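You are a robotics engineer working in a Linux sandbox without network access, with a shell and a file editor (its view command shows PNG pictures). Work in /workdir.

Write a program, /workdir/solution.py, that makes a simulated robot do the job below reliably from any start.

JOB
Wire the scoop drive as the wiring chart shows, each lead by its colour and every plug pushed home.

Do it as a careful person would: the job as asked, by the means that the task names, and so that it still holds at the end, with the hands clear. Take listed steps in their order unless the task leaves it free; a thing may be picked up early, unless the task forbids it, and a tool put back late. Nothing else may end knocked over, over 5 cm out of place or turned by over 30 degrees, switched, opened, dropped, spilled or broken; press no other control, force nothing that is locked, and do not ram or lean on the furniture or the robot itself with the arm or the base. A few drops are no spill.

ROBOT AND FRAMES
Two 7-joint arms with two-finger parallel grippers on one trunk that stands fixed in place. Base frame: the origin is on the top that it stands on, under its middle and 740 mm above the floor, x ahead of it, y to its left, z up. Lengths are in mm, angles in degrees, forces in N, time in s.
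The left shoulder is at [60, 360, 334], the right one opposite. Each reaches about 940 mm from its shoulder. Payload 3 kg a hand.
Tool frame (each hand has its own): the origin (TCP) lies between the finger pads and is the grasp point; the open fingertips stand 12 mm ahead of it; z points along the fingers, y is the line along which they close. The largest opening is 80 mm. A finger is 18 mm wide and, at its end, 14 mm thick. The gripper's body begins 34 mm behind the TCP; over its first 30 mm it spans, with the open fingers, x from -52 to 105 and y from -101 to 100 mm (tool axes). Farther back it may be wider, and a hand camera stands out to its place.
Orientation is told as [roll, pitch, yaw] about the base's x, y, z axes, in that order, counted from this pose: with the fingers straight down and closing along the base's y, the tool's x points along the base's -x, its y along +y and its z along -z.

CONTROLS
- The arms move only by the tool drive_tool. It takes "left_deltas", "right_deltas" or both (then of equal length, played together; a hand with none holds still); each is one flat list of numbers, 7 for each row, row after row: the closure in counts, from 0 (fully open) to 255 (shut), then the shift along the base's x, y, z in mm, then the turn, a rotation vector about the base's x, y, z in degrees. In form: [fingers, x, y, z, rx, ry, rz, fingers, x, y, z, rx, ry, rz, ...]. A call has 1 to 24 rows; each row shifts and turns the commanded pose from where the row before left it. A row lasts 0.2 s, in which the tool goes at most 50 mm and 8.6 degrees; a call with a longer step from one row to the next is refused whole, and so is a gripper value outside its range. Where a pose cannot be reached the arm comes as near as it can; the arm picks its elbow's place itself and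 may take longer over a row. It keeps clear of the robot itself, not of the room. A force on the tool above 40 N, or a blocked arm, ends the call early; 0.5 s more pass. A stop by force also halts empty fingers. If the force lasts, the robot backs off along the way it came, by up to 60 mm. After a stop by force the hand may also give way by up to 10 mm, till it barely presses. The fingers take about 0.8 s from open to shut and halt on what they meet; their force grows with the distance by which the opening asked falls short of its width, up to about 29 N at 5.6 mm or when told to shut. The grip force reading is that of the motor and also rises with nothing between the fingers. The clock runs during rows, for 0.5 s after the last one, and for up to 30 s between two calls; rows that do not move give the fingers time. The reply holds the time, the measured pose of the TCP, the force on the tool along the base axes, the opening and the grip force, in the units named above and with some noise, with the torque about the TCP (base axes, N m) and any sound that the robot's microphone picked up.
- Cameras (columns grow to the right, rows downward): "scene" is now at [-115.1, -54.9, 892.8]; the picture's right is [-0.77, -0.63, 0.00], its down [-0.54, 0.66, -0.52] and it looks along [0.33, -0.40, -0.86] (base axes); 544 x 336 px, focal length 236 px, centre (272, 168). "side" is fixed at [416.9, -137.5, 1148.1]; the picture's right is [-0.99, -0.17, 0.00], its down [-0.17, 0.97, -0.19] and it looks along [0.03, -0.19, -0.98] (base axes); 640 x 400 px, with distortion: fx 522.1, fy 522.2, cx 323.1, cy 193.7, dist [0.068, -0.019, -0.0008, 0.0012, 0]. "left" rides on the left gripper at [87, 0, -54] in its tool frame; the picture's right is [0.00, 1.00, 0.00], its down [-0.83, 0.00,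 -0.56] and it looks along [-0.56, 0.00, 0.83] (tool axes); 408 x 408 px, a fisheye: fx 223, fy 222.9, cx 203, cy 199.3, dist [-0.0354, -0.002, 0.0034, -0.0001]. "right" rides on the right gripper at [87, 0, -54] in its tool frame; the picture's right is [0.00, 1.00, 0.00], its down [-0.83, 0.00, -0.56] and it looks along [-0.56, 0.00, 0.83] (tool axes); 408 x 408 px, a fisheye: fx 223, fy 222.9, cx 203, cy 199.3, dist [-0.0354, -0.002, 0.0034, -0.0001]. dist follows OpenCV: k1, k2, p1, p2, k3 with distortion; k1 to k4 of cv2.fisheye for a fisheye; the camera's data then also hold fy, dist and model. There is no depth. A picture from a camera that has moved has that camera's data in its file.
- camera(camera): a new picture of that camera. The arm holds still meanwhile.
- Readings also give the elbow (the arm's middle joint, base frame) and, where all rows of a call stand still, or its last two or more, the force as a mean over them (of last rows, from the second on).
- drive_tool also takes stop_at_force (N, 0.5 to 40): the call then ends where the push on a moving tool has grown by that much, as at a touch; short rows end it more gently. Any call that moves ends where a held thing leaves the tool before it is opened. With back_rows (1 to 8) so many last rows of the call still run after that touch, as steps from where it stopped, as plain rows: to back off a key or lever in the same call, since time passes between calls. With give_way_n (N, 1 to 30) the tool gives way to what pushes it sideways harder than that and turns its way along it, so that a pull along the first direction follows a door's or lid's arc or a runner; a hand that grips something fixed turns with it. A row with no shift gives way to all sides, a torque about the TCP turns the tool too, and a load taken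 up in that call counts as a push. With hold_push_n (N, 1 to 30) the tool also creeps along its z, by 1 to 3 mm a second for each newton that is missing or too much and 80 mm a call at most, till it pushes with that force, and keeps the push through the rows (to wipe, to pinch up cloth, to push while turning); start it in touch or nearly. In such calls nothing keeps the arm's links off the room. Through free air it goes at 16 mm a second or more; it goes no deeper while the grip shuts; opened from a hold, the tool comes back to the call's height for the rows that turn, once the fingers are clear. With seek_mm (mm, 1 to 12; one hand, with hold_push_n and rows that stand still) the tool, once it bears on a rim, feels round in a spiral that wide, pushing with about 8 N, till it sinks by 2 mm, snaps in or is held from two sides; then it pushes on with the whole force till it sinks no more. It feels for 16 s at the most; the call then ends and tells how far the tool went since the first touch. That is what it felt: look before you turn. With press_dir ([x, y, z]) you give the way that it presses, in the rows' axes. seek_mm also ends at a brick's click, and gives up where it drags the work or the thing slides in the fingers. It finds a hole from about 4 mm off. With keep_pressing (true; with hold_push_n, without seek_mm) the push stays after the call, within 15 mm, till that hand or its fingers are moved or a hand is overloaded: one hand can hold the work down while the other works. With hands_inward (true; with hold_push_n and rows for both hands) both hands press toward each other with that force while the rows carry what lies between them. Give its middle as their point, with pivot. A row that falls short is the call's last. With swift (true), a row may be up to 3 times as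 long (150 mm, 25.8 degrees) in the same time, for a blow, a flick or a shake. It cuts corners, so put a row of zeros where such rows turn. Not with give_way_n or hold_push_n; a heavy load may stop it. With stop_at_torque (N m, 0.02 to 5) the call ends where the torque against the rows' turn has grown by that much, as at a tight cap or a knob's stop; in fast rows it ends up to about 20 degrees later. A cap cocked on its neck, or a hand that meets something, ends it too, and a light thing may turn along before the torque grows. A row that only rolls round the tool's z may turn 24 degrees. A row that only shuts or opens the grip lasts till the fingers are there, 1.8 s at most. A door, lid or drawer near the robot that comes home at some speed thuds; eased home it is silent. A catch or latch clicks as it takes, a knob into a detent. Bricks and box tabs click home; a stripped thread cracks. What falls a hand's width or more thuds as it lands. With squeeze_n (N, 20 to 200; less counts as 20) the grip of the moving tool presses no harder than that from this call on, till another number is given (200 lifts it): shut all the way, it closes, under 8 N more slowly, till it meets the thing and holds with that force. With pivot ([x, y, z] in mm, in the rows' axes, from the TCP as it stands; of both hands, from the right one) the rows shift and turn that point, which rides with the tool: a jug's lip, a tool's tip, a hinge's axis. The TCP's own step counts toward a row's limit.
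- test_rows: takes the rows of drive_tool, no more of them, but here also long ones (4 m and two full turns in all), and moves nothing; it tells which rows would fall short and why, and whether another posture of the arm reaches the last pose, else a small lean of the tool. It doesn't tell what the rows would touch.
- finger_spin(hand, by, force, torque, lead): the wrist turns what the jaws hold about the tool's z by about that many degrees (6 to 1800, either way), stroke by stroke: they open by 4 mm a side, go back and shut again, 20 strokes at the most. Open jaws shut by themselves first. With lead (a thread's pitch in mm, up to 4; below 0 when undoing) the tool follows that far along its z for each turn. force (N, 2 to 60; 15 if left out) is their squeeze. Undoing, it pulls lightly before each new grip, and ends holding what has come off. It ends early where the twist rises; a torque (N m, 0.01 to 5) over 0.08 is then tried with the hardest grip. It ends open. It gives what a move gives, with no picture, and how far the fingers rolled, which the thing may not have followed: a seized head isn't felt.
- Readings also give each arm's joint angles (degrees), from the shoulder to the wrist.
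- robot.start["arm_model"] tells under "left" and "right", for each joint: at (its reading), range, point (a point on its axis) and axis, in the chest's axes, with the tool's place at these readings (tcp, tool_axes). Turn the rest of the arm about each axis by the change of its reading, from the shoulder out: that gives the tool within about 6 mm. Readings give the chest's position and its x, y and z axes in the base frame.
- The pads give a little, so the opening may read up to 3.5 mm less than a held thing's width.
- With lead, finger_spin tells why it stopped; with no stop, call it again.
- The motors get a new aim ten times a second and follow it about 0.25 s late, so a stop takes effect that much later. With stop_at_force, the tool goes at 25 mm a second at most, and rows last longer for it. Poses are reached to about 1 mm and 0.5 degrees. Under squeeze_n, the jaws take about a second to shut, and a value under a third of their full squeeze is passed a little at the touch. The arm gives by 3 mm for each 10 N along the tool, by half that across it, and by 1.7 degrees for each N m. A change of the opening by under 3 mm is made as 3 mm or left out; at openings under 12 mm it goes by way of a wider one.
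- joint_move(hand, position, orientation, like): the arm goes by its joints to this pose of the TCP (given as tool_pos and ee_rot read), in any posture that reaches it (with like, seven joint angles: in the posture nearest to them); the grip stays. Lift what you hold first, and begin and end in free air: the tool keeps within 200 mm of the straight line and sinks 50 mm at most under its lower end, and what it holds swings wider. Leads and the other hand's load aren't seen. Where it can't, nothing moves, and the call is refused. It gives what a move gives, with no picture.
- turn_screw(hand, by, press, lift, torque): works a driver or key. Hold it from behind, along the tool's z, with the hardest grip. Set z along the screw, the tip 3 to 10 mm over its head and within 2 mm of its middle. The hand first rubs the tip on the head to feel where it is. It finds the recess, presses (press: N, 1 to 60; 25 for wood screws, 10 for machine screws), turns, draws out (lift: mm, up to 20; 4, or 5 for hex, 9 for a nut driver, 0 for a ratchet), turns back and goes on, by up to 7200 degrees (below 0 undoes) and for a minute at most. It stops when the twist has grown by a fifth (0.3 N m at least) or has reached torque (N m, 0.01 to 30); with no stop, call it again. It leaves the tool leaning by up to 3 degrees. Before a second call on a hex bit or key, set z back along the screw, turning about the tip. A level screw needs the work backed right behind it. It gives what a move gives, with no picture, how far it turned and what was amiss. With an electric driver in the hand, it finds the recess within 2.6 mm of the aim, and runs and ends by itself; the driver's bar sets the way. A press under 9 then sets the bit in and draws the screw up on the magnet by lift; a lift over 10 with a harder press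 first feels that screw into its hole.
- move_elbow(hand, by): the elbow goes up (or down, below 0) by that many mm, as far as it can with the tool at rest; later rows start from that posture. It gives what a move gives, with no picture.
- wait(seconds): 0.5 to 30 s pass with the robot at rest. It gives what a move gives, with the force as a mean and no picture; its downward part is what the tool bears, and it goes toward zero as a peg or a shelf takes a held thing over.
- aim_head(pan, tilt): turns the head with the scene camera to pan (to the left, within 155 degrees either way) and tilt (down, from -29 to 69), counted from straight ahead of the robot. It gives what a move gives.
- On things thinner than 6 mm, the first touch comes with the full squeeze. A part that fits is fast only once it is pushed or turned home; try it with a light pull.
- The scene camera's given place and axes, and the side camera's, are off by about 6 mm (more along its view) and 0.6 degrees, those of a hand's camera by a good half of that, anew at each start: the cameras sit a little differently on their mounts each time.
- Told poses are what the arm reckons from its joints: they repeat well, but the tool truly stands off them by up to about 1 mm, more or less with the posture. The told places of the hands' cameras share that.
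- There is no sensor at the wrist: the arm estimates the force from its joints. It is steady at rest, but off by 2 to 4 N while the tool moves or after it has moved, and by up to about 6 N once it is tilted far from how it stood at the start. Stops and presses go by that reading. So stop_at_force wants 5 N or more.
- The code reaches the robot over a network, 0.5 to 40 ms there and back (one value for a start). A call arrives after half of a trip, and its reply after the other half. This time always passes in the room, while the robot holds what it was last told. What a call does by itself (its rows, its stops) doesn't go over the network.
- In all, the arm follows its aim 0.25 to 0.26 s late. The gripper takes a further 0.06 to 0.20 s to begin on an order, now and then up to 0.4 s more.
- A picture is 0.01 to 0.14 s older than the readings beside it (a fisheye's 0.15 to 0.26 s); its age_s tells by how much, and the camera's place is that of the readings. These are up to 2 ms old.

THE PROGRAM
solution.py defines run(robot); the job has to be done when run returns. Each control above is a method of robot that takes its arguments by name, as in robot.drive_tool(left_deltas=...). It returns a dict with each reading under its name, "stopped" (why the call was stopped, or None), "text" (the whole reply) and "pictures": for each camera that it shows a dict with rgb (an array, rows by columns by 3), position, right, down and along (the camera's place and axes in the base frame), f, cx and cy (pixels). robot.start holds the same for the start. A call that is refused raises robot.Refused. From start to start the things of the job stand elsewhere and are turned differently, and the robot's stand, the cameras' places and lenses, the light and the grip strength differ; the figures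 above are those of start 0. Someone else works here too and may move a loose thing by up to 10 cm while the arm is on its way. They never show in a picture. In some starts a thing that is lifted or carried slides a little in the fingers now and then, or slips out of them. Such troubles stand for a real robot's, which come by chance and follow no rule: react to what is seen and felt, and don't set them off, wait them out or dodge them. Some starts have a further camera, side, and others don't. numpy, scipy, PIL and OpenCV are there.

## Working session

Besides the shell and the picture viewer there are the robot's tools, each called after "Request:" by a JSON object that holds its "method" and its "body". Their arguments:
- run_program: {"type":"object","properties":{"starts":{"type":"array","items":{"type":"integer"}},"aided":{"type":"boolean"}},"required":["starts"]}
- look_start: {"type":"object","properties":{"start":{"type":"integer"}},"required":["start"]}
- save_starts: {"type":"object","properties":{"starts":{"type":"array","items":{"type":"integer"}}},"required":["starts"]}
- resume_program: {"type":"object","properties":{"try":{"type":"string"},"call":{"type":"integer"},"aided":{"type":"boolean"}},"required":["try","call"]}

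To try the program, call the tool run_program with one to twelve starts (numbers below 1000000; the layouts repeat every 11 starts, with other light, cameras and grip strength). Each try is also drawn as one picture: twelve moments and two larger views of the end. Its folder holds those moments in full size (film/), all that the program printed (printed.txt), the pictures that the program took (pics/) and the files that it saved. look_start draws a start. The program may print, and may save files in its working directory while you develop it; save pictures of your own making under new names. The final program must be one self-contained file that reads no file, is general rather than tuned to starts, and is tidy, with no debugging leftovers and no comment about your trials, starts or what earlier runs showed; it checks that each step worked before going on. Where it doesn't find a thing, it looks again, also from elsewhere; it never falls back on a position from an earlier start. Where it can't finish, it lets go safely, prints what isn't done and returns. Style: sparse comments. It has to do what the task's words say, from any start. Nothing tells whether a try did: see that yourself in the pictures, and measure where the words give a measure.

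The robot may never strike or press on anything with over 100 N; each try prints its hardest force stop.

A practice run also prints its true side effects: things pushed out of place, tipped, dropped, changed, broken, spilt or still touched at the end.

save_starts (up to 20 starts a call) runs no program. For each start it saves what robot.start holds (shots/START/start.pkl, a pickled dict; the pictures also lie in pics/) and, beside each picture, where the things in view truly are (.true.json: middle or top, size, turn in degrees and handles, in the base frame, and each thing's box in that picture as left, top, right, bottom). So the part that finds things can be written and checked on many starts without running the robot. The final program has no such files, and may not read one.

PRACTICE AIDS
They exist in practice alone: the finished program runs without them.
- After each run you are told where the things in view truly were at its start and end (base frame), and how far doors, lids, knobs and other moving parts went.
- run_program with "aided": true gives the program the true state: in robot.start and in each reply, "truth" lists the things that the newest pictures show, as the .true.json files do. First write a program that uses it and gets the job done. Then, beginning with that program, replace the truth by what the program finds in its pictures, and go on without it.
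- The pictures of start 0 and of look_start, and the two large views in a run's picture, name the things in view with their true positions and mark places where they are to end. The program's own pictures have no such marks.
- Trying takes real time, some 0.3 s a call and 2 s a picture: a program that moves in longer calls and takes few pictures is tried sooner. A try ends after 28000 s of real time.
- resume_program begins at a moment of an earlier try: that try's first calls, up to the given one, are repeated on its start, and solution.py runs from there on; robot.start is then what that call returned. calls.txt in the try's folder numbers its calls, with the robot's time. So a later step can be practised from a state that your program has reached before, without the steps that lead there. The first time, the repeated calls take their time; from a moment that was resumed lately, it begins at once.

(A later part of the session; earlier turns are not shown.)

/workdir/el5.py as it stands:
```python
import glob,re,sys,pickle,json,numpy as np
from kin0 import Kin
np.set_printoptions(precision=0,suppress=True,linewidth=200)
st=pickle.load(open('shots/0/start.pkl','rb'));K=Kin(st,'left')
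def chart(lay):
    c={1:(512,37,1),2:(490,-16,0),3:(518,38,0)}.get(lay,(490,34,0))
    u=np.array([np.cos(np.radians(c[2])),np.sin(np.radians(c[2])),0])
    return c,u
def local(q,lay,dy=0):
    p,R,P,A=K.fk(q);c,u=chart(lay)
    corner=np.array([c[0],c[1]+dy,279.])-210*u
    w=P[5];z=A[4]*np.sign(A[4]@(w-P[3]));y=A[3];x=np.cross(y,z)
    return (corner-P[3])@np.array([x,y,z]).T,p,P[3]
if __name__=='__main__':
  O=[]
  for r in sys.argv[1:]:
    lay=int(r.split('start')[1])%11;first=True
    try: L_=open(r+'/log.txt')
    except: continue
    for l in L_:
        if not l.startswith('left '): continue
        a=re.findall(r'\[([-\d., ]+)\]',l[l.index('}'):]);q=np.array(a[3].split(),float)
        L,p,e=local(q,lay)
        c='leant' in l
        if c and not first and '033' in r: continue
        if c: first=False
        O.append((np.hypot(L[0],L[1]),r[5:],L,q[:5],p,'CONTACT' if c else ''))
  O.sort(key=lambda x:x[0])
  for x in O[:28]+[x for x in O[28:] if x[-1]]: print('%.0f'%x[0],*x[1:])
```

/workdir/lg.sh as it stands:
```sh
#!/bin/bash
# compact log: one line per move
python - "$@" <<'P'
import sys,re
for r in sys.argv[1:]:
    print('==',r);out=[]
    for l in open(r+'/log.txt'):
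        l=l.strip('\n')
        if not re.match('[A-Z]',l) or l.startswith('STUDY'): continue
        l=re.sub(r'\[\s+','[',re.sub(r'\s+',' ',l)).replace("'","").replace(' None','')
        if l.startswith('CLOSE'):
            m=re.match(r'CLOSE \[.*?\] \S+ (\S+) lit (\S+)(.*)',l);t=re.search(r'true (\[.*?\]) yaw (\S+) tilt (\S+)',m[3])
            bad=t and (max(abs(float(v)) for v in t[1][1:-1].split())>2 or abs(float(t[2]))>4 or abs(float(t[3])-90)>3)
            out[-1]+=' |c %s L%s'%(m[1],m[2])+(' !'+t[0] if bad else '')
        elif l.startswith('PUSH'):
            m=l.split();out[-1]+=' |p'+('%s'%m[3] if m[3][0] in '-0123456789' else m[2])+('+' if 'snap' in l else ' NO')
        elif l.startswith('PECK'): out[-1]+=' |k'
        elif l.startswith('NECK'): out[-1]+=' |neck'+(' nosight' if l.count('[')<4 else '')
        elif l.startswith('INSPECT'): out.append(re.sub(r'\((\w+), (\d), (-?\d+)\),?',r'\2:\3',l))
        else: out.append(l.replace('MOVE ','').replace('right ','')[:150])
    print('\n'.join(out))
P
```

Request:
{"method": "run_program", "body": {"starts": [135,136,137,138,139,140,141,142,143,144,145,133]}}

```text
start 135: the program ran to its end; ended at 539 s after 310 calls; force stops 0; side effects: none; picture: runs/041_start135/film.png
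truly, at the start (base frame, mm): red lead middle [149.0, -214.0, 5.0]; red plug middle [-9.0, -205.0, 7.0], turned 88.0 degrees; red plug middle [305.0, -214.0, 7.0], turned -92.0 degrees; orange lead middle [276.0, -245.0, 3.0]; orange plug middle [127.0, -197.0, 7.0], turned 72.0 degrees; orange plug middle [425.0, -294.0, 7.0], turned -108.0 degrees; black lead middle [739.0, -240.0, 3.0]; black plug middle [556.0, -257.0, 6.0], turned 92.0 degrees; black plug middle [918.0, -205.0, 6.0], turned -77.0 degrees; green lead middle [601.0, -279.0, 3.0]; green plug middle [420.0, -231.0, 6.0], turned 75.0 degrees; green plug middle [781.0, -328.0, 6.0], turned -105.0 degrees; blue lead middle [429.0, -367.0, 3.0]; blue plug middle [201.0, -371.0, 7.0], turned 91.0 degrees; blue plug middle [658.0, -362.0, 7.0], turned -89.0 degrees; wiring chart middle [518.0, 38.0, 140.0], turned 0.0 degrees
truly, at the end (base frame, mm): red lead middle [205.0, -247.0, 27.0]; red plug middle [252.0, -164.0, 34.0], turned 0.0 degrees; orange lead middle [357.0, -248.0, 24.0]; orange plug middle [318.0, -164.0, 34.0], turned 0.0 degrees; orange plug middle [415.0, -164.0, 34.0], turned 0.0 degrees; black lead middle [569.0, -249.0, 18.0]; black plug middle [465.0, -163.0, 34.0], turned 0.0 degrees; black plug middle [662.0, -163.0, 34.0], turned 0.0 degrees; green lead middle [616.0, -249.0, 21.0]; green plug middle [515.0, -164.0, 34.0], turned 0.0 degrees; green plug middle [728.0, -164.0, 34.0], turned 0.0 degrees; blue lead middle [707.0, -263.0, 17.0]; blue plug middle [565.0, -162.0, 34.0], turned 0.0 degrees; blue plug middle [840.0, -162.0, 34.0], turned 0.0 degrees; wiring chart middle [518.0, 38.0, 140.0], turned 0.0 degrees; mailer leaflet middle [490.0, 236.0, 133.0],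 turned -180.0 degrees
truly, parts that move: stapler arm turns from 0 (shut) to 9 (open) degrees: -0 at the start, -0 to -0 on the way, -0 at the end

start 136: the program ran to its end; ended at 778 s after 426 calls; force stops 0; side effects: none; picture: runs/041_start136/film.png
truly, at the start (base frame, mm): red lead middle [155.0, -218.0, 3.0]; red plug middle [-1.0, -204.0, 7.0], turned 85.0 degrees; red plug middle [311.0, -232.0, 7.0], turned -95.0 degrees; orange lead middle [295.0, -206.0, 3.0]; orange plug middle [140.0, -182.0, 7.0], turned 81.0 degrees; orange plug middle [450.0, -229.0, 7.0], turned -99.0 degrees; black lead middle [706.0, -210.0, 3.0]; black plug middle [524.0, -214.0, 6.0], turned 91.0 degrees; black plug middle [889.0, -206.0, 6.0], turned -89.0 degrees; green lead middle [645.0, -357.0, 4.0]; green plug middle [463.0, -321.0, 6.0], turned 80.0 degrees; green plug middle [825.0, -402.0, 6.0], turned -105.0 degrees; blue lead middle [444.0, -360.0, 3.0]; blue plug middle [219.0, -398.0, 7.0], turned 101.0 degrees; blue plug middle [663.0, -304.0, 7.0], turned -74.0 degrees; wiring chart middle [490.0, 34.0, 140.0], turned 0.0 degrees
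truly, at the end (base frame, mm): red lead middle [205.0, -247.0, 25.0]; red plug middle [140.0, -164.0, 34.0], turned 0.0 degrees; red plug middle [252.0, -164.0, 34.0], turned 0.0 degrees; orange lead middle [360.0, -248.0, 23.0]; orange plug middle [319.0, -164.0, 34.0], turned 2.0 degrees; orange plug middle [415.0, -164.0, 34.0], turned 0.0 degrees; black lead middle [569.0, -249.0, 18.0]; black plug middle [465.0, -163.0, 34.0], turned 0.0 degrees; black plug middle [662.0, -163.0, 34.0], turned 0.0 degrees; green lead middle [616.0, -249.0, 21.0]; green plug middle [515.0, -164.0, 34.0], turned 0.0 degrees; green plug middle [728.0, -164.0, 34.0], turned 0.0 degrees; blue lead middle [707.0, -263.0, 17.0]; blue plug middle [565.0, -162.0, 34.0], turned 0.0 degrees; blue plug middle [840.0, -162.0, 34.0], turned 0.0 degrees; wiring chart middle [490.0, 34.0, 140.0], turned 0.0 degrees
truly, parts that move: stapler arm turns from 0 (shut) to 9 (open) degrees: -0 at the start, -0 to -0 on the way, -0 at the end

start 137: the program ran to its end; ended at 598 s after 333 calls; force stops 0; side effects: none; picture: runs/041_start137/film.png
truly, at the start (base frame, mm): red lead middle [317.0, -265.0, 3.0]; red plug middle [166.0, -308.0, 7.0], turned 106.0 degrees; red plug middle [468.0, -223.0, 7.0], turned -74.0 degrees; orange lead middle [262.0, -187.0, 3.0]; orange plug middle [106.0, -193.0, 7.0], turned 92.0 degrees; orange plug middle [419.0, -181.0, 7.0], turned -88.0 degrees; black lead middle [627.0, -354.0, 3.0]; black plug middle [444.0, -347.0, 6.0], turned 88.0 degrees; black plug middle [810.0, -363.0, 6.0], turned -93.0 degrees; green lead middle [742.0, -323.0, 4.0]; green plug middle [563.0, -372.0, 6.0], turned 105.0 degrees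; green plug middle [922.0, -275.0, 6.0], turned -75.0 degrees; blue lead middle [421.0, -386.0, 3.0]; blue plug middle [193.0, -393.0, 7.0], turned 92.0 degrees; blue plug middle [649.0, -379.0, 7.0], turned -88.0 degrees; wiring chart middle [490.0, 34.0, 140.0], turned 0.0 degrees
truly, at the end (base frame, mm): red lead middle [206.0, -247.0, 25.0]; red plug middle [140.0, -164.0, 34.0], turned 0.0 degrees; red plug middle [252.0, -164.0, 34.0], turned 0.0 degrees; orange lead middle [360.0, -248.0, 24.0]; orange plug middle [318.0, -164.0, 34.0], turned 1.0 degrees; orange plug middle [415.0, -164.0, 35.0], turned 0.0 degrees; black lead middle [569.0, -249.0, 19.0]; black plug middle [465.0, -163.0, 34.0], turned 0.0 degrees; black plug middle [662.0, -163.0, 34.0], turned 0.0 degrees; green lead middle [615.0, -248.0, 20.0]; green plug middle [515.0, -164.0, 34.0], turned 0.0 degrees; green plug middle [728.0, -164.0, 34.0], turned 0.0 degrees; blue lead middle [706.0, -263.0, 17.0]; blue plug middle [565.0, -162.0, 34.0], turned 0.0 degrees; blue plug middle [840.0, -162.0, 34.0], turned 0.0 degrees; wiring chart middle [490.0, 34.0, 140.0], turned 0.0 degrees
truly, parts that move: stapler arm turns from 0 (shut) to 9 (open) degrees: -0 at the start, -0 to -0 on the way, -0 at the end

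start 138: the program ran to its end; ended at 677 s after 366 calls; force stops 1, the hardest at 40 N; side effects: none; picture: runs/041_start138/film.png
truly, at the start (base frame, mm): red lead middle [337.0, -374.0, 3.0]; red plug middle [181.0, -389.0, 7.0], turned 96.0 degrees; red plug middle [493.0, -358.0, 7.0], turned -84.0 degrees; orange lead middle [297.0, -218.0, 3.0]; orange plug middle [145.0, -254.0, 7.0], turned 103.0 degrees; orange plug middle [450.0, -182.0, 7.0], turned -77.0 degrees; black lead middle [743.0, -238.0, 3.0]; black plug middle [562.0, -264.0, 6.0], turned 98.0 degrees; black plug middle [924.0, -213.0, 6.0], turned -82.0 degrees; green lead middle [678.0, -307.0, 3.0]; green plug middle [492.0, -307.0, 6.0], turned 90.0 degrees; green plug middle [865.0, -307.0, 6.0], turned -90.0 degrees; blue lead middle [538.0, -409.0, 3.0]; blue plug middle [310.0, -400.0, 7.0], turned 88.0 degrees; blue plug middle [766.0, -418.0, 7.0], turned -92.0 degrees; wiring chart middle [490.0, 34.0, 140.0], turned 0.0 degrees
truly, at the end (base frame, mm): red lead middle [206.0, -247.0, 25.0]; red plug middle [140.0, -164.0, 34.0], turned 0.0 degrees; red plug middle [252.0, -164.0, 34.0], turned 0.0 degrees; orange lead middle [357.0, -248.0, 25.0]; orange plug middle [318.0, -164.0, 34.0], turned 0.0 degrees; orange plug middle [415.0, -164.0, 34.0], turned 0.0 degrees; black lead middle [569.0, -249.0, 18.0]; black plug middle [465.0, -163.0, 34.0], turned 0.0 degrees; black plug middle [662.0, -163.0, 34.0], turned 0.0 degrees; green lead middle [616.0, -249.0, 21.0]; green plug middle [515.0, -164.0, 34.0], turned 0.0 degrees; green plug middle [728.0, -164.0, 34.0], turned 0.0 degrees; blue lead middle [707.0, -263.0, 18.0]; blue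 plug middle [565.0, -162.0, 34.0], turned 0.0 degrees; blue plug middle [840.0, -162.0, 34.0], turned 0.0 degrees; wiring chart middle [490.0, 34.0, 140.0], turned 0.0 degrees
truly, parts that move: stapler arm turns from 0 (shut) to 9 (open) degrees: -0 at the start, -0 to -0 on the way, -0 at the end

start 139: the program ran to its end; ended at 635 s after 351 calls; force stops 0; side effects: none; picture: runs/041_start139/film.png
truly, at the start (base frame, mm): red lead middle [355.0, -390.0, 5.0]; red plug middle [199.0, -375.0, 7.0], turned 82.0 degrees; red plug middle [510.0, -418.0, 7.0], turned -98.0 degrees; orange lead middle [341.0, -207.0, 3.0]; orange plug middle [185.0, -192.0, 7.0], turned 85.0 degrees; orange plug middle [497.0, -222.0, 7.0], turned -95.0 degrees; black lead middle [624.0, -271.0, 3.0]; black plug middle [441.0, -259.0, 6.0], turned 86.0 degrees; black plug middle [806.0, -284.0, 6.0], turned -94.0 degrees; green lead middle [657.0, -191.0, 3.0]; green plug middle [471.0, -187.0, 6.0], turned 89.0 degrees; green plug middle [844.0, -195.0, 6.0], turned -91.0 degrees; blue lead middle [494.0, -401.0, 3.0]; blue plug middle [266.0, -386.0, 7.0], turned 86.0 degrees; blue plug middle [722.0, -415.0, 7.0], turned -94.0 degrees; wiring chart middle [490.0, 34.0, 140.0], turned 0.0 degrees
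truly, at the end (base frame, mm): red lead middle [210.0, -248.0, 28.0]; red plug middle [140.0, -165.0, 35.0], turned 0.0 degrees; red plug middle [252.0, -164.0, 34.0], turned 0.0 degrees; orange lead middle [357.0, -248.0, 25.0]; orange plug middle [318.0, -164.0, 34.0], turned 0.0 degrees; orange plug middle [415.0, -164.0, 34.0], turned 0.0 degrees; black lead middle [569.0, -249.0, 18.0]; black plug middle [465.0, -163.0, 34.0], turned 0.0 degrees; black plug middle [662.0, -163.0, 34.0], turned 0.0 degrees; green lead middle [616.0, -249.0, 21.0]; green plug middle [515.0, -164.0, 34.0], turned 0.0 degrees; green plug middle [728.0, -164.0, 34.0], turned 0.0 degrees; blue lead middle [707.0, -263.0, 17.0]; blue plug middle [565.0, -162.0, 34.0], turned 0.0 degrees; blue plug middle [840.0, -162.0, 34.0], turned 0.0 degrees; wiring chart middle [490.0, 34.0, 140.0], turned 0.0 degrees
truly, parts that move: stapler arm turns from 0 (shut) to 9 (open) degrees: -0 at the start, -0 to -0 on the way, -0 at the end

start 140: the program ran to its end; ended at 742 s after 395 calls; force stops 0; side effects: none; picture: runs/041_start140/film.png
truly, at the start (base frame, mm): red lead middle [167.0, -197.0, 3.0]; red plug middle [9.0, -203.0, 7.0], turned 92.0 degrees; red plug middle [324.0, -197.0, 7.0], turned -93.0 degrees; orange lead middle [241.0, -249.0, 4.0]; orange plug middle [106.0, -181.0, 11.0], turned 52.0 degrees; orange plug middle [395.0, -260.0, 7.0], turned -81.0 degrees; black lead middle [702.0, -258.0, 3.0]; black plug middle [519.0, -259.0, 6.0], turned 90.0 degrees; black plug middle [885.0, -258.0, 6.0], turned -90.0 degrees; green lead middle [636.0, -361.0, 3.0]; green plug middle [452.0, -332.0, 6.0], turned 81.0 degrees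; green plug middle [821.0, -389.0, 6.0], turned -99.0 degrees; blue lead middle [473.0, -371.0, 3.0]; blue plug middle [245.0, -355.0, 7.0], turned 86.0 degrees; blue plug middle [701.0, -387.0, 7.0], turned -94.0 degrees; wiring chart middle [490.0, 34.0, 140.0], turned 0.0 degrees
truly, at the end (base frame, mm): red lead middle [206.0, -247.0, 28.0]; red plug middle [140.0, -164.0, 34.0], turned 0.0 degrees; red plug middle [252.0, -165.0, 35.0], turned 0.0 degrees; orange lead middle [414.0, -197.0, 49.0]; orange plug middle [320.0, -166.0, 34.0], turned 4.0 degrees; orange plug middle [417.0, -165.0, 34.0], turned 6.0 degrees; black lead middle [567.0, -248.0, 18.0]; black plug middle [465.0, -163.0, 34.0], turned -1.0 degrees; black plug middle [662.0, -163.0, 34.0], turned 0.0 degrees; green lead middle [616.0, -249.0, 20.0]; green plug middle [515.0, -164.0, 34.0], turned 0.0 degrees; green plug middle [728.0, -164.0, 34.0], turned 0.0 degrees; blue lead middle [707.0, -263.0, 17.0]; blue plug middle [565.0, -162.0, 34.0], turned 0.0 degrees; blue plug middle [840.0, -162.0, 34.0], turned 0.0 degrees; wiring chart middle [490.0, 34.0, 140.0], turned 0.0 degrees
truly, parts that move: stapler arm turns from 0 (shut) to 9 (open) degrees: -0 at the start, -0 to -0 on the way, -0 at the end

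start 141: the program ran to its end; ended at 619 s after 337 calls; force stops 0; side effects: none; picture: runs/041_start141/film.png
truly, at the start (base frame, mm): red lead middle [184.0, -250.0, 3.0]; red plug middle [32.0, -212.0, 7.0], turned 76.0 degrees; red plug middle [336.0, -289.0, 7.0], turned -104.0 degrees; orange lead middle [277.0, -238.0, 3.0]; orange plug middle [122.0, -215.0, 7.0], turned 82.0 degrees; orange plug middle [432.0, -260.0, 7.0], turned -98.0 degrees; black lead middle [630.0, -272.0, 3.0]; black plug middle [451.0, -312.0, 6.0], turned 103.0 degrees; black plug middle [808.0, -231.0, 6.0], turned -77.0 degrees; green lead middle [743.0, -297.0, 3.0]; green plug middle [557.0, -305.0, 6.0], turned 92.0 degrees; green plug middle [930.0, -290.0, 6.0], turned -88.0 degrees; blue lead middle [564.0, -387.0, 3.0]; blue plug middle [336.0, -406.0, 7.0], turned 95.0 degrees; blue plug middle [792.0, -369.0, 7.0], turned -85.0 degrees; wiring chart middle [490.0, 34.0, 140.0], turned 0.0 degrees
truly, at the end (base frame, mm): red lead middle [206.0, -247.0, 26.0]; red plug middle [252.0, -164.0, 34.0], turned 0.0 degrees; orange lead middle [357.0, -247.0, 24.0]; orange plug middle [318.0, -164.0, 34.0], turned 0.0 degrees; orange plug middle [415.0, -164.0, 34.0], turned 0.0 degrees; black lead middle [569.0, -249.0, 18.0]; black plug middle [465.0, -163.0, 34.0], turned 0.0 degrees; black plug middle [662.0, -163.0, 34.0], turned 0.0 degrees; green lead middle [616.0, -249.0, 21.0]; green plug middle [515.0, -164.0, 34.0], turned 0.0 degrees; green plug middle [728.0, -164.0, 34.0], turned 0.0 degrees; blue lead middle [707.0, -263.0, 17.0]; blue plug middle [565.0, -162.0, 34.0], turned 0.0 degrees; blue plug middle [840.0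, -162.0, 34.0], turned 0.0 degrees; wiring chart middle [490.0, 34.0, 140.0], turned 0.0 degrees; mailer leaflet middle [490.0, 236.0, 133.0], turned -180.0 degrees
truly, parts that move: stapler arm turns from 0 (shut) to 9 (open) degrees: -0 at the start, -0 to -0 on the way, -0 at the end

start 142: the program ran to its end; ended at 710 s after 378 calls; force stops 0; side effects: none; picture: runs/041_start142/film.png
truly, at the start (base frame, mm): red lead middle [146.0, -203.0, 5.0]; red plug middle [-11.0, -181.0, 7.0], turned 85.0 degrees; red plug middle [301.0, -210.0, 7.0], turned -95.0 degrees; orange lead middle [282.0, -247.0, 3.0]; orange plug middle [135.0, -191.0, 7.0], turned 69.0 degrees; orange plug middle [429.0, -302.0, 7.0], turned -111.0 degrees; black lead middle [588.0, -251.0, 3.0]; black plug middle [405.0, -249.0, 6.0], turned 89.0 degrees; black plug middle [771.0, -253.0, 6.0], turned -91.0 degrees; green lead middle [723.0, -314.0, 3.0]; green plug middle [541.0, -354.0, 6.0], turned 103.0 degrees; green plug middle [905.0, -273.0, 6.0], turned -77.0 degrees; blue lead middle [564.0, -390.0, 3.0]; blue plug middle [336.0, -368.0, 7.0], turned 84.0 degrees; blue plug middle [791.0, -413.0, 7.0], turned -96.0 degrees; wiring chart middle [495.0, 35.0, 140.0], turned 1.0 degrees
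truly, at the end (base frame, mm): red lead middle [205.0, -247.0, 27.0]; red plug middle [140.0, -164.0, 35.0], turned 0.0 degrees; red plug middle [252.0, -164.0, 34.0], turned 0.0 degrees; orange lead middle [358.0, -248.0, 25.0]; orange plug middle [318.0, -164.0, 34.0], turned 0.0 degrees; orange plug middle [415.0, -164.0, 33.0], turned 0.0 degrees; black lead middle [569.0, -249.0, 18.0]; black plug middle [465.0, -163.0, 34.0], turned 0.0 degrees; black plug middle [662.0, -163.0, 34.0], turned 0.0 degrees; green lead middle [616.0, -249.0, 21.0]; green plug middle [515.0, -164.0, 34.0], turned 0.0 degrees; green plug middle [728.0, -164.0, 34.0], turned 0.0 degrees; blue lead middle [707.0, -263.0, 17.0]; blue plug middle [565.0, -162.0, 34.0], turned 0.0 degrees; blue plug middle [840.0, -162.0, 34.0], turned 0.0 degrees; wiring chart middle [495.0, 35.0, 140.0], turned 1.0 degrees
truly, parts that move: stapler arm turns from 0 (shut) to 9 (open) degrees: -0 at the start, -0 to -0 on the way, -0 at the end

start 143: the program ran to its end; ended at 567 s after 318 calls; force stops 0; side effects: none; picture: runs/041_start143/film.png
truly, at the start (base frame, mm): red lead middle [143.0, -237.0, 4.0]; red plug middle [-13.0, -255.0, 7.0], turned 99.0 degrees; red plug middle [297.0, -208.0, 7.0], turned -81.0 degrees; orange lead middle [240.0, -240.0, 3.0]; orange plug middle [85.0, -225.0, 7.0], turned 84.0 degrees; orange plug middle [397.0, -256.0, 7.0], turned -96.0 degrees; black lead middle [650.0, -241.0, 3.0]; black plug middle [472.0, -196.0, 6.0], turned 76.0 degrees; black plug middle [827.0, -286.0, 6.0], turned -104.0 degrees; green lead middle [729.0, -311.0, 3.0]; green plug middle [543.0, -320.0, 6.0], turned 93.0 degrees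; green plug middle [916.0, -301.0, 6.0], turned -87.0 degrees; blue lead middle [459.0, -407.0, 3.0]; blue plug middle [231.0, -396.0, 7.0], turned 87.0 degrees; blue plug middle [687.0, -418.0, 7.0], turned -93.0 degrees; wiring chart middle [496.0, 33.0, 140.0], turned 0.0 degrees
truly, at the end (base frame, mm): red lead middle [204.0, -247.0, 27.0]; red plug middle [140.0, -164.0, 34.0], turned 0.0 degrees; red plug middle [252.0, -164.0, 34.0], turned 0.0 degrees; orange lead middle [357.0, -248.0, 25.0]; orange plug middle [318.0, -164.0, 34.0], turned 0.0 degrees; orange plug middle [415.0, -164.0, 34.0], turned 0.0 degrees; black lead middle [569.0, -249.0, 18.0]; black plug middle [465.0, -163.0, 34.0], turned 0.0 degrees; black plug middle [662.0, -163.0, 34.0], turned 0.0 degrees; green lead middle [616.0, -249.0, 20.0]; green plug middle [515.0, -164.0, 34.0], turned 0.0 degrees; green plug middle [728.0, -164.0, 34.0], turned 0.0 degrees; blue lead middle [707.0, -263.0, 17.0]; blue plug middle [565.0, -162.0, 34.0], turned 0.0 degrees; blue plug middle [840.0, -162.0, 34.0], turned 0.0 degrees; wiring chart middle [496.0, 33.0, 140.0], turned 0.0 degrees
truly, parts that move: stapler arm turns from 0 (shut) to 9 (open) degrees: -0 at the start, -0 to -0 on the way, -0 at the end

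start 144: the program ran to its end; ended at 1180 s after 616 calls; force stops 0; side effects: none; picture: runs/041_start144/film.png
truly, at the start (base frame, mm): red lead middle [356.0, -360.0, 3.0]; red plug middle [207.0, -410.0, 7.0], turned 109.0 degrees; red plug middle [505.0, -310.0, 7.0], turned -71.0 degrees; orange lead middle [451.0, -242.0, 3.0]; orange plug middle [297.0, -274.0, 7.0], turned 102.0 degrees; orange plug middle [604.0, -211.0, 7.0], turned -78.0 degrees; black lead middle [670.0, -196.0, 3.0]; black plug middle [488.0, -211.0, 6.0], turned 95.0 degrees; black plug middle [853.0, -180.0, 6.0], turned -85.0 degrees; green lead middle [726.0, -285.0, 3.0]; green plug middle [541.0, -259.0, 6.0], turned 82.0 degrees; green plug middle [910.0, -310.0, 6.0], turned -98.0 degrees; blue lead middle [603.0, -378.0, 3.0]; blue plug middle [375.0, -398.0, 7.0], turned 95.0 degrees; blue plug middle [830.0, -358.0, 7.0], turned -85.0 degrees; wiring chart middle [512.0, 37.0, 140.0], turned 1.0 degrees
truly, at the end (base frame, mm): red lead middle [272.0, -240.0, 30.0]; red plug middle [190.0, -164.0, 34.0], turned 0.0 degrees; red plug middle [302.0, -164.0, 33.0], turned 1.0 degrees; orange lead middle [407.0, -248.0, 26.0]; orange plug middle [368.0, -164.0, 34.0], turned 0.0 degrees; orange plug middle [465.0, -164.0, 35.0], turned 0.0 degrees; black lead middle [619.0, -249.0, 18.0]; black plug middle [515.0, -163.0, 34.0], turned 0.0 degrees; black plug middle [712.0, -163.0, 34.0], turned 0.0 degrees; green lead middle [666.0, -250.0, 20.0]; green plug middle [565.0, -164.0, 34.0], turned 0.0 degrees; green plug middle [778.0, -164.0, 33.0], turned 0.0 degrees; blue lead middle [757.0, -263.0, 17.0]; blue plug middle [615.0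, -162.0, 34.0], turned 0.0 degrees; blue plug middle [890.0, -162.0, 34.0], turned 0.0 degrees; wiring chart middle [512.0, 37.0, 140.0], turned 1.0 degrees
truly, parts that move: stapler arm turns from 0 (shut) to 9 (open) degrees: -0 at the start, -0 to -0 on the way, -0 at the end

start 145: the program ran to its end; ended at 656 s after 355 calls; force stops 0; side effects: none; picture: runs/041_start145/film.png
truly, at the start (base frame, mm): red lead middle [285.0, -449.0, 4.0]; red plug middle [129.0, -461.0, 7.0], turned 92.0 degrees; red plug middle [443.0, -456.0, 7.0], turned -94.0 degrees; orange lead middle [300.0, -263.0, 3.0]; orange plug middle [144.0, -273.0, 7.0], turned 94.0 degrees; orange plug middle [456.0, -250.0, 7.0], turned -85.0 degrees; black lead middle [672.0, -296.0, 7.0]; black plug middle [493.0, -269.0, 6.0], turned 72.0 degrees; black plug middle [849.0, -274.0, 7.0], turned -76.0 degrees; green lead middle [578.0, -329.0, 5.0]; green plug middle [395.0, -336.0, 6.0], turned 86.0 degrees; green plug middle [762.0, -310.0, 6.0], turned -87.0 degrees; blue lead middle [532.0, -448.0, 3.0]; blue plug middle [305.0, -464.0, 7.0], turned 93.0 degrees; blue plug middle [760.0, -438.0, 7.0], turned -86.0 degrees; wiring chart middle [490.0, -16.0, 140.0], turned 0.0 degrees
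truly, at the end (base frame, mm): red lead middle [203.0, -297.0, 23.0]; red plug middle [140.0, -214.0, 34.0], turned 0.0 degrees; red plug middle [252.0, -214.0, 34.0], turned 0.0 degrees; orange lead middle [357.0, -298.0, 26.0]; orange plug middle [318.0, -215.0, 35.0], turned 0.0 degrees; orange plug middle [415.0, -214.0, 34.0], turned 0.0 degrees; black lead middle [570.0, -298.0, 18.0]; black plug middle [465.0, -213.0, 34.0], turned 0.0 degrees; black plug middle [662.0, -213.0, 34.0], turned 0.0 degrees; green lead middle [613.0, -297.0, 18.0]; green plug middle [515.0, -214.0, 34.0], turned 0.0 degrees; green plug middle [728.0, -214.0, 34.0], turned 0.0 degrees; blue lead middle [707.0, -313.0, 17.0]; blue plug middle [565.0, -212.0, 34.0], turned 0.0 degrees; blue plug middle [840.0, -212.0, 34.0], turned 0.0 degrees; wiring chart middle [490.0, -16.0, 140.0], turned 0.0 degrees
truly, parts that move: stapler arm turns from 0 (shut) to 9 (open) degrees: -0 at the start, -0 to -0 on the way, -0 at the end

start 133: the program ran to its end; ended at 714 s after 397 calls; force stops 1, the hardest at 40 N; side effects: none; picture: runs/041_start133/film.png
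truly, at the start (base frame, mm): red lead middle [356.0, -360.0, 3.0]; red plug middle [207.0, -410.0, 7.0], turned 109.0 degrees; red plug middle [505.0, -310.0, 7.0], turned -71.0 degrees; orange lead middle [451.0, -242.0, 3.0]; orange plug middle [297.0, -274.0, 7.0], turned 102.0 degrees; orange plug middle [604.0, -211.0, 7.0], turned -78.0 degrees; black lead middle [670.0, -196.0, 3.0]; black plug middle [488.0, -211.0, 6.0], turned 95.0 degrees; black plug middle [853.0, -180.0, 6.0], turned -85.0 degrees; green lead middle [726.0, -285.0, 3.0]; green plug middle [541.0, -259.0, 6.0], turned 82.0 degrees; green plug middle [910.0, -310.0, 6.0], turned -98.0 degrees; blue lead middle [603.0, -378.0, 3.0]; blue plug middle [375.0, -398.0, 7.0], turned 95.0 degrees; blue plug middle [830.0, -358.0, 7.0], turned -85.0 degrees; wiring chart middle [512.0, 37.0, 140.0], turned 1.0 degrees
truly, at the end (base frame, mm): red lead middle [258.0, -245.0, 24.0]; red plug middle [190.0, -164.0, 34.0], turned 0.0 degrees; red plug middle [302.0, -164.0, 34.0], turned 0.0 degrees; orange lead middle [407.0, -248.0, 25.0]; orange plug middle [368.0, -164.0, 34.0], turned 0.0 degrees; orange plug middle [465.0, -164.0, 34.0], turned 0.0 degrees; black lead middle [619.0, -249.0, 18.0]; black plug middle [515.0, -163.0, 34.0], turned 0.0 degrees; black plug middle [712.0, -163.0, 34.0], turned 0.0 degrees; green lead middle [666.0, -249.0, 20.0]; green plug middle [565.0, -164.0, 34.0], turned 0.0 degrees; green plug middle [778.0, -164.0, 34.0], turned 0.0 degrees; blue lead middle [757.0, -262.0, 17.0]; blue plug middle [615.0, -162.0, 34.0], turned 0.0 degrees; blue plug middle [890.0, -162.0, 34.0], turned 1.0 degrees; wiring chart middle [512.0, 37.0, 140.0], turned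 1.0 degrees
truly, parts that move: stapler arm turns from 0 (shut) to 9 (open) degrees: -0 at the start, -0 to -0 on the way, -0 at the end
```

```bash
cd /workdir; ./lg.sh runs/041_start140 runs/041_start144 runs/041_start138 runs/041_start133; grep -h DEPTH runs/041_*/log.txt | tr '\n' ' '; grep -c "leant\|hardest press" runs/041_*/log.txt; python el6.py runs/041_*
```

```text
== runs/041_start140
DEPTH 298.5
rake red (325,47,-2) s252 via (324,156,0) v-48
relocate orange (378,174,-4) rightR s415 via (779,192,350) v-6 |c 0.63 L1.5
insert orange (476,141,171) s318 via (432,120,168) v31 -> (543,151,2) |c 0.49 L7.3 |p0.9+
insert orange (543,179,-9) s415 via (543,179,-9) v-8 |c 0.63 L27.5
SETBACK something is in the fingers way [537. -329.5 23.8] 20.9 [12. 27. -8. 145. -6. -4. 22.]
relocate orange (542,179,-11) rightC s415 via (503,216,-23) v-55 |c 0.98 L28.8
SETBACK something is in the fingers way [484.3 -318.3 33.4] 20.2 [19. 23. -20. 151. -49. -7. 61.]
insert orange (543,179,-12) s415 via (543,179,-12) v-27 |c 0.67 L26.7
SETBACK something is in the fingers way [536.2 -330. 23.7] 20.9 [13. 27. -9. 145. -7. -3. 25.]
insert orange (541,179,-12) s415 via (541,179,-12) v-57 |c 0.62 L26.7
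SETBACK something is in the fingers way [534.4 -329.7 23.6] 20.9 [12. 27. -10. 145. -17. -3. 34.]
relocate orange (540,179,-13) rightR s415 via (503,216,337) v-69 |c 0.45 L27.4
insert orange (507,219,-22) s415 via (507,219,-22) v61 |c 0.72 L14.9 |p2.4+
relocate red (512,154,-49) s252 via (779,192,-14) v-35 |c 0.60 L10.4
relocate black (521,110,179) s466 via (432,144,185) v-5 |c 0.73 L6.1
rake red (489,77,168) s140 via (489,120,0) v1
insert red (484,120,-174) leftR s140 via (299,204,181) v47 -> (363,163,-1) |c 0.77 L9.6 |p0.1+
insert red (374,157,-6) leftR s252 via (374,157,-6) v-1 |c 0.61 L22.5 |p4.6+
insert black (793,113,4) s663 via (732,120,4) v33 -> (437,142,174) |c 0.90 L1.9 |p1.8+
insert black (383,147,-179) s466 via (383,147,181) v13 |c 0.60 L13.6 |p4.3+
insert green (336,157,176) s516 via (455,240,176) v2 -> (753,218,-13) |c 0.68 L3.0 |p1.3+
insert green (783,219,-13) s729 via (783,219,-13) v29 |c 0.73 L1.0 |p0.6+
insert blue (700,238,-1) s841 via (828,132,7) v29 -> (476,184,169) |c 0.76 L1.1 |p1.4+
insert blue (484,204,180) s566 via (484,204,180) v30 |c 0.71 L0.6 |p0.7+
INSPECT False [1:0 1:-1 1:3 1:0 1:0 1:0 1:1 1:0 1:0 1:0]
END [] t=742 
== runs/041_start144
DEPTH 300.0
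relocate red (505,161,19) s302 via (780,168,7) v-28 |c 0.72 L0.9
rake red (471,210,-171) s191 via (471,144,0) v4
relocate red (470,142,171) s191 via (396,144,177) v-8 |c 0.72 L2.0
insert red (396,145,178) leftR s191 via (336,156,178) v59 -> (417,146,4) |c 0.79 L1.1 |p1.6+
rake red (410,171,6) s302 via (410,144,0) v-1
SETBACK something is in the fingers way [410.1 -346.9 34.6] 9.9 [12. 15. -4. 157. 54. 14. -135.]
insert red (408,172,2) s302 via (408,172,2) v-6 |c 0.67 L32.6 |p1.9+
rake orange (605,62,13) s465 via (606,144,0) v-30
rake black (499,90,148) s515 via (499,144,0) v-48
insert orange (295,126,169) s368 via (312,120,169) v3 -> (594,145,5) |c 0.66 L15.4
SETBACK the arm fell short [360.6 -243.7 72.7] 12.2 [119. -12. -104. 170. 14. 5. -90.]
INSPECT True [0:-99 0:-99 0:-99 0:-99 0:-99 0:-99 0:-99 0:-99 0:-99 0:-99]
relocate red (187,115,-180) leftC s191 via (317,180,-180) v19 |c 0.86 L0.0
relocate red (407,111,124) s302 via (648,240,-13) v-19 |c 0.70 L0.1
relocate red (643,237,17) s302 via (768,192,3) v-34 |c 0.74 L5.3
relocate red (496,199,156) s191 via (312,192,181) v-24 |c 0.70 L7.6
insert red (310,182,160) leftR s191 via (300,120,160) v58 -> (417,145,4) |c 0.83 L0.4 |p5.6 NO |p1.1+
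relocate red (367,157,6) rightR s302 via (420,132,369) v-18 |c 0.59 L14.0
insert red (406,129,1) s302 via (406,129,1) v34 |c 0.71 L6.2 |p2.8 NO |p4.7 NO |p6.7 NO
SETBACK the plug did not click home [302.8 -180.8 44.4] 12.2 [-60. -28. 113. 163. 100. 32. -130.]
insert red (405,125,6) s302 via (405,125,6) v8 |c 0.73 L3.4 |p1.3 NO |p5.0 NO |p6.6 NO
SETBACK the plug did not click home [302.1 -180.5 43.4] 12.2 [-62. -26. 115. 163. 100. 30. -131.]
insert red (403,136,4) s302 via (403,136,4) v-32 |c 0.72 L9.8 |p3.3 NO |p0.1+
insert orange (318,145,174) s368 via (324,240,174) v31 -> (595,137,7) |c 0.72 L0.8 |p2.1+
insert orange (599,140,21) s465 via (599,140,21) v15 |c 0.74 L11.8 |p0.8+
insert black (484,125,178) s515 via (484,125,178) v-7 -> (787,54,37) |c 0.88 L3.0 |p0.7+
rake black (792,75,33) s713 via (792,120,0) v8
insert black (793,117,15) s713 via (793,117,15) v39 |c 0.92 L1.5 |p-0.2+
insert green (522,140,169) s566 via (564,120,169) v28 -> (850,155,9) |c 0.75 L2.6 |p1.5+
relocate green (848,176,0) rightC s779 via (840,144,11) v-23 |c 0.90 L8.8
insert green (840,145,12) s779 via (840,145,12) v34 |c 0.80 L5.7 |p0.2+
insert blue (837,210,5) s891 via (768,180,6) v16 -> (525,170,166) |c 0.80 L2.4 |p4.8 NO |neck |k |p4.2+
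insert blue (538,198,178) s616 via (538,198,178) v30 |c 0.78 L0.6 |p1.6+
INSPECT False [1:1 1:1 1:0 1:-1 1:-1 1:0 1:0 1:1 1:-1 1:0]
END [] t=1180 
== runs/041_start138
DEPTH 300.0
relocate red (493,209,6) s252 via (684,192,5) v-29 |c 0.71 L1.1
rake red (374,224,-172) s140 via (374,192,0) v10
relocate green (492,157,180) s515 via (408,144,178) v-2 |c 0.75 L5.2
insert red (372,191,173) leftR s140 via (300,180,173) v49 -> (363,162,-1) |c 0.70 L1.3 |p1.8+ |p1.3 NO
rake red (344,207,-13) s252 via (344,180,0) v-2
rake red (346,177,-1) s252 via (346,156,0) v-1
insert red (351,146,13) leftR s252 via (351,146,13) v18 |c 0.65 L23.1 |p3.7+
rake orange (450,32,15) s415 via (450,120,0) v-37
SETBACK stopped in row 3 (hand): the force on the tool passed its limit at 40 N (the readings are from after the stop); the commanded pose is now the 
rake orange (451,46,8) s415 via (451,120,0) v-72
relocate orange (454,124,-16) s415 via (672,204,-12) v-8 |c 0.74 L6.8
insert orange (371,119,165) s318 via (324,192,165) v50 -> (536,183,-8) |c 0.71 L2.2 |p1.8+
insert orange (532,194,-10) s415 via (532,194,-10) v12 |c 0.76 L14.0 |p3.9+
insert black (563,115,-172) s465 via (384,240,188) v6 -> (714,120,15) |c 0.88 L1.7 |p1.5+
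insert black (733,127,25) s662 via (733,127,25) v29 |c 0.90 L2.3 |p1.9+
insert green (780,159,-2) s729 via (732,120,4) v36 -> (443,139,166) |c 0.77 L3.7 |p1.5+ |p1.3 NO
insert green (436,156,175) s515 via (436,156,175) v7 |c 0.61 L17.2 |p1.7+
insert blue (749,267,-16) s841 via (804,180,-2) v29 -> (473,164,165) |c 0.80 L2.1 |p2.2+
insert blue (478,186,180) s565 via (478,186,180) v29 |c 0.73 L2.2 |p2.1+
INSPECT False [1:0 1:-1 1:1 1:0 1:0 1:0 1:1 1:1 1:0 1:0]
END [] t=677 stops so far: 1, the hardest at 40 N
== runs/041_start133
DEPTH 298.5
relocate red (505,160,19) s303 via (780,168,7) v-28 |c 0.68 L0.6
rake red (469,208,-172) s191 via (469,144,0) v4
relocate red (470,141,170) s191 via (396,144,176) v-7 |c 0.68 L1.0
insert red (396,144,177) leftR s191 via (300,144,177) v59 -> (417,144,5) |c 0.75 L1.0 |p-1.8+
relocate red (407,174,0) rightRC s303 via (420,144,365) v-50 |c 0.93 L35.7
SETBACK something is in the fingers way [352.1 -322.6 34. ] 20.0 [24. 11. -13. 165. 15. 17. -184.]
insert red (407,173,2) s303 via (407,173,2) v-6 |c 0.67 L32.8 |p0.2+
rake orange (604,61,13) s466 via (604,144,0) v-31
relocate green (541,146,169) s566 via (408,228,189) v-7 |c 0.64 L13.2
insert orange (297,124,-171) s369 via (297,124,176) v21 -> (594,146,4) |c 0.59 L12.1
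SETBACK the fingers did not close on the plug [299. -273.2 18.4] 14.0 [52. 14. -21. 168. 44. 14. -201.]
relocate orange (607,146,-10) s466 via (708,228,-16) v-2 |c 0.73 L3.9
insert orange (409,138,162) s369 via (420,120,159) v36 -> (586,187,-9) |c 0.68 L0.0 |p1.5+
insert orange (563,238,-25) s466 via (563,238,-26) v27 |c 0.73 L4.0 |p-2.9+
relocate black (499,96,152) rightC s515 via (492,144,197) v-31 |c 0.87 L1.7
rake black (836,41,25) s713 via (836,120,0) v-5
insert black (845,117,-10) s713 via (804,120,5) v43 -> (492,147,177) |c 0.90 L1.1 |p-0.2+
insert black (438,153,171) s515 via (438,153,171) v29 |c 0.84 L1.9 |p-0.0+
insert green (778,173,9) s779 via (780,144,13) v36 -> (506,204,-176) |c 0.74 L3.3 |p1.0+
insert green (508,224,-165) s566 via (508,224,195) v29 |c 0.68 L1.3 |p0.3+
insert blue (822,203,-6) s891 via (708,156,5) v23 -> (524,164,165) |c 0.77 L1.6 |p5.6 NO |neck |k |p1.0+
insert blue (543,214,-176) s616 via (543,214,184) v30 |c 0.70 L1.0 |p-0.2+
INSPECT False [1:0 1:0 1:1 1:0 1:0 1:0 1:0 1:0 1:0 1:0]
END [] t=714 stops so far: 1, the hardest at 40 N
DEPTH 298.5 DEPTH 298.5 DEPTH 300.0 DEPTH 298.5 DEPTH 300.0 DEPTH 300.0 DEPTH 298.5 DEPTH 300.0 DEPTH 298.5 DEPTH 298.5 DEPTH 300.0 DEPTH 298.5 runs/041_start133/log.txt:0
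runs/041_start135/log.txt:0
runs/041_start136/log.txt:0
runs/041_start137/log.txt:0
runs/041_start138/log.txt:0
runs/041_start139/log.txt:0
runs/041_start140/log.txt:0
runs/041_start141/log.txt:0
runs/041_start142/log.txt:0
runs/041_start143/log.txt:0
runs/041_start144/log.txt:0
runs/041_start145/log.txt:0
29 041_start138 L6 [62. 71.  5. 51.  2.]  376.2 -341.5   16.5 
47 041_start139 L7 [65. 68.  5. 57.  4.]  326.2 -361.3   16.7 
51 041_start140 L8 [53. 67.  3. 59.  4.]  483.4 -269.4   17.4 
56 041_start145 L2 [ 69.  69.   1.  56. -11.]  353.3 -361.8   17.1 
59 041_start136 L4 [ 69.  67.   2.  60. -12.]  333.6 -376.    15.6 
59 041_start135 L3 [ 65.  68.  10.  60. -20.]  323.5 -379.    16.6 
65 041_start142 L10 [54. 64.  4. 64.  4.]  457.8 -271.3   17.5 
65 041_start143 L0 [ 70.  66.   2.  63. -11.]  329.3 -372.5   16.9 
68 041_start141 L9 [ 69.  65.   2.  64. -12.]  334.6 -365.1   15.9 
71 041_start144 L1 [63. 64.  9. 65. -2.]  312.9 -335.8   17.1 
71 041_start133 L1 [56. 62.  8. 69. -0.]  396.5 -294.    16.5 
82 041_start137 L5 [ 69.  62.   0.  70. -10.]  346.6 -343.4   16.6 
```

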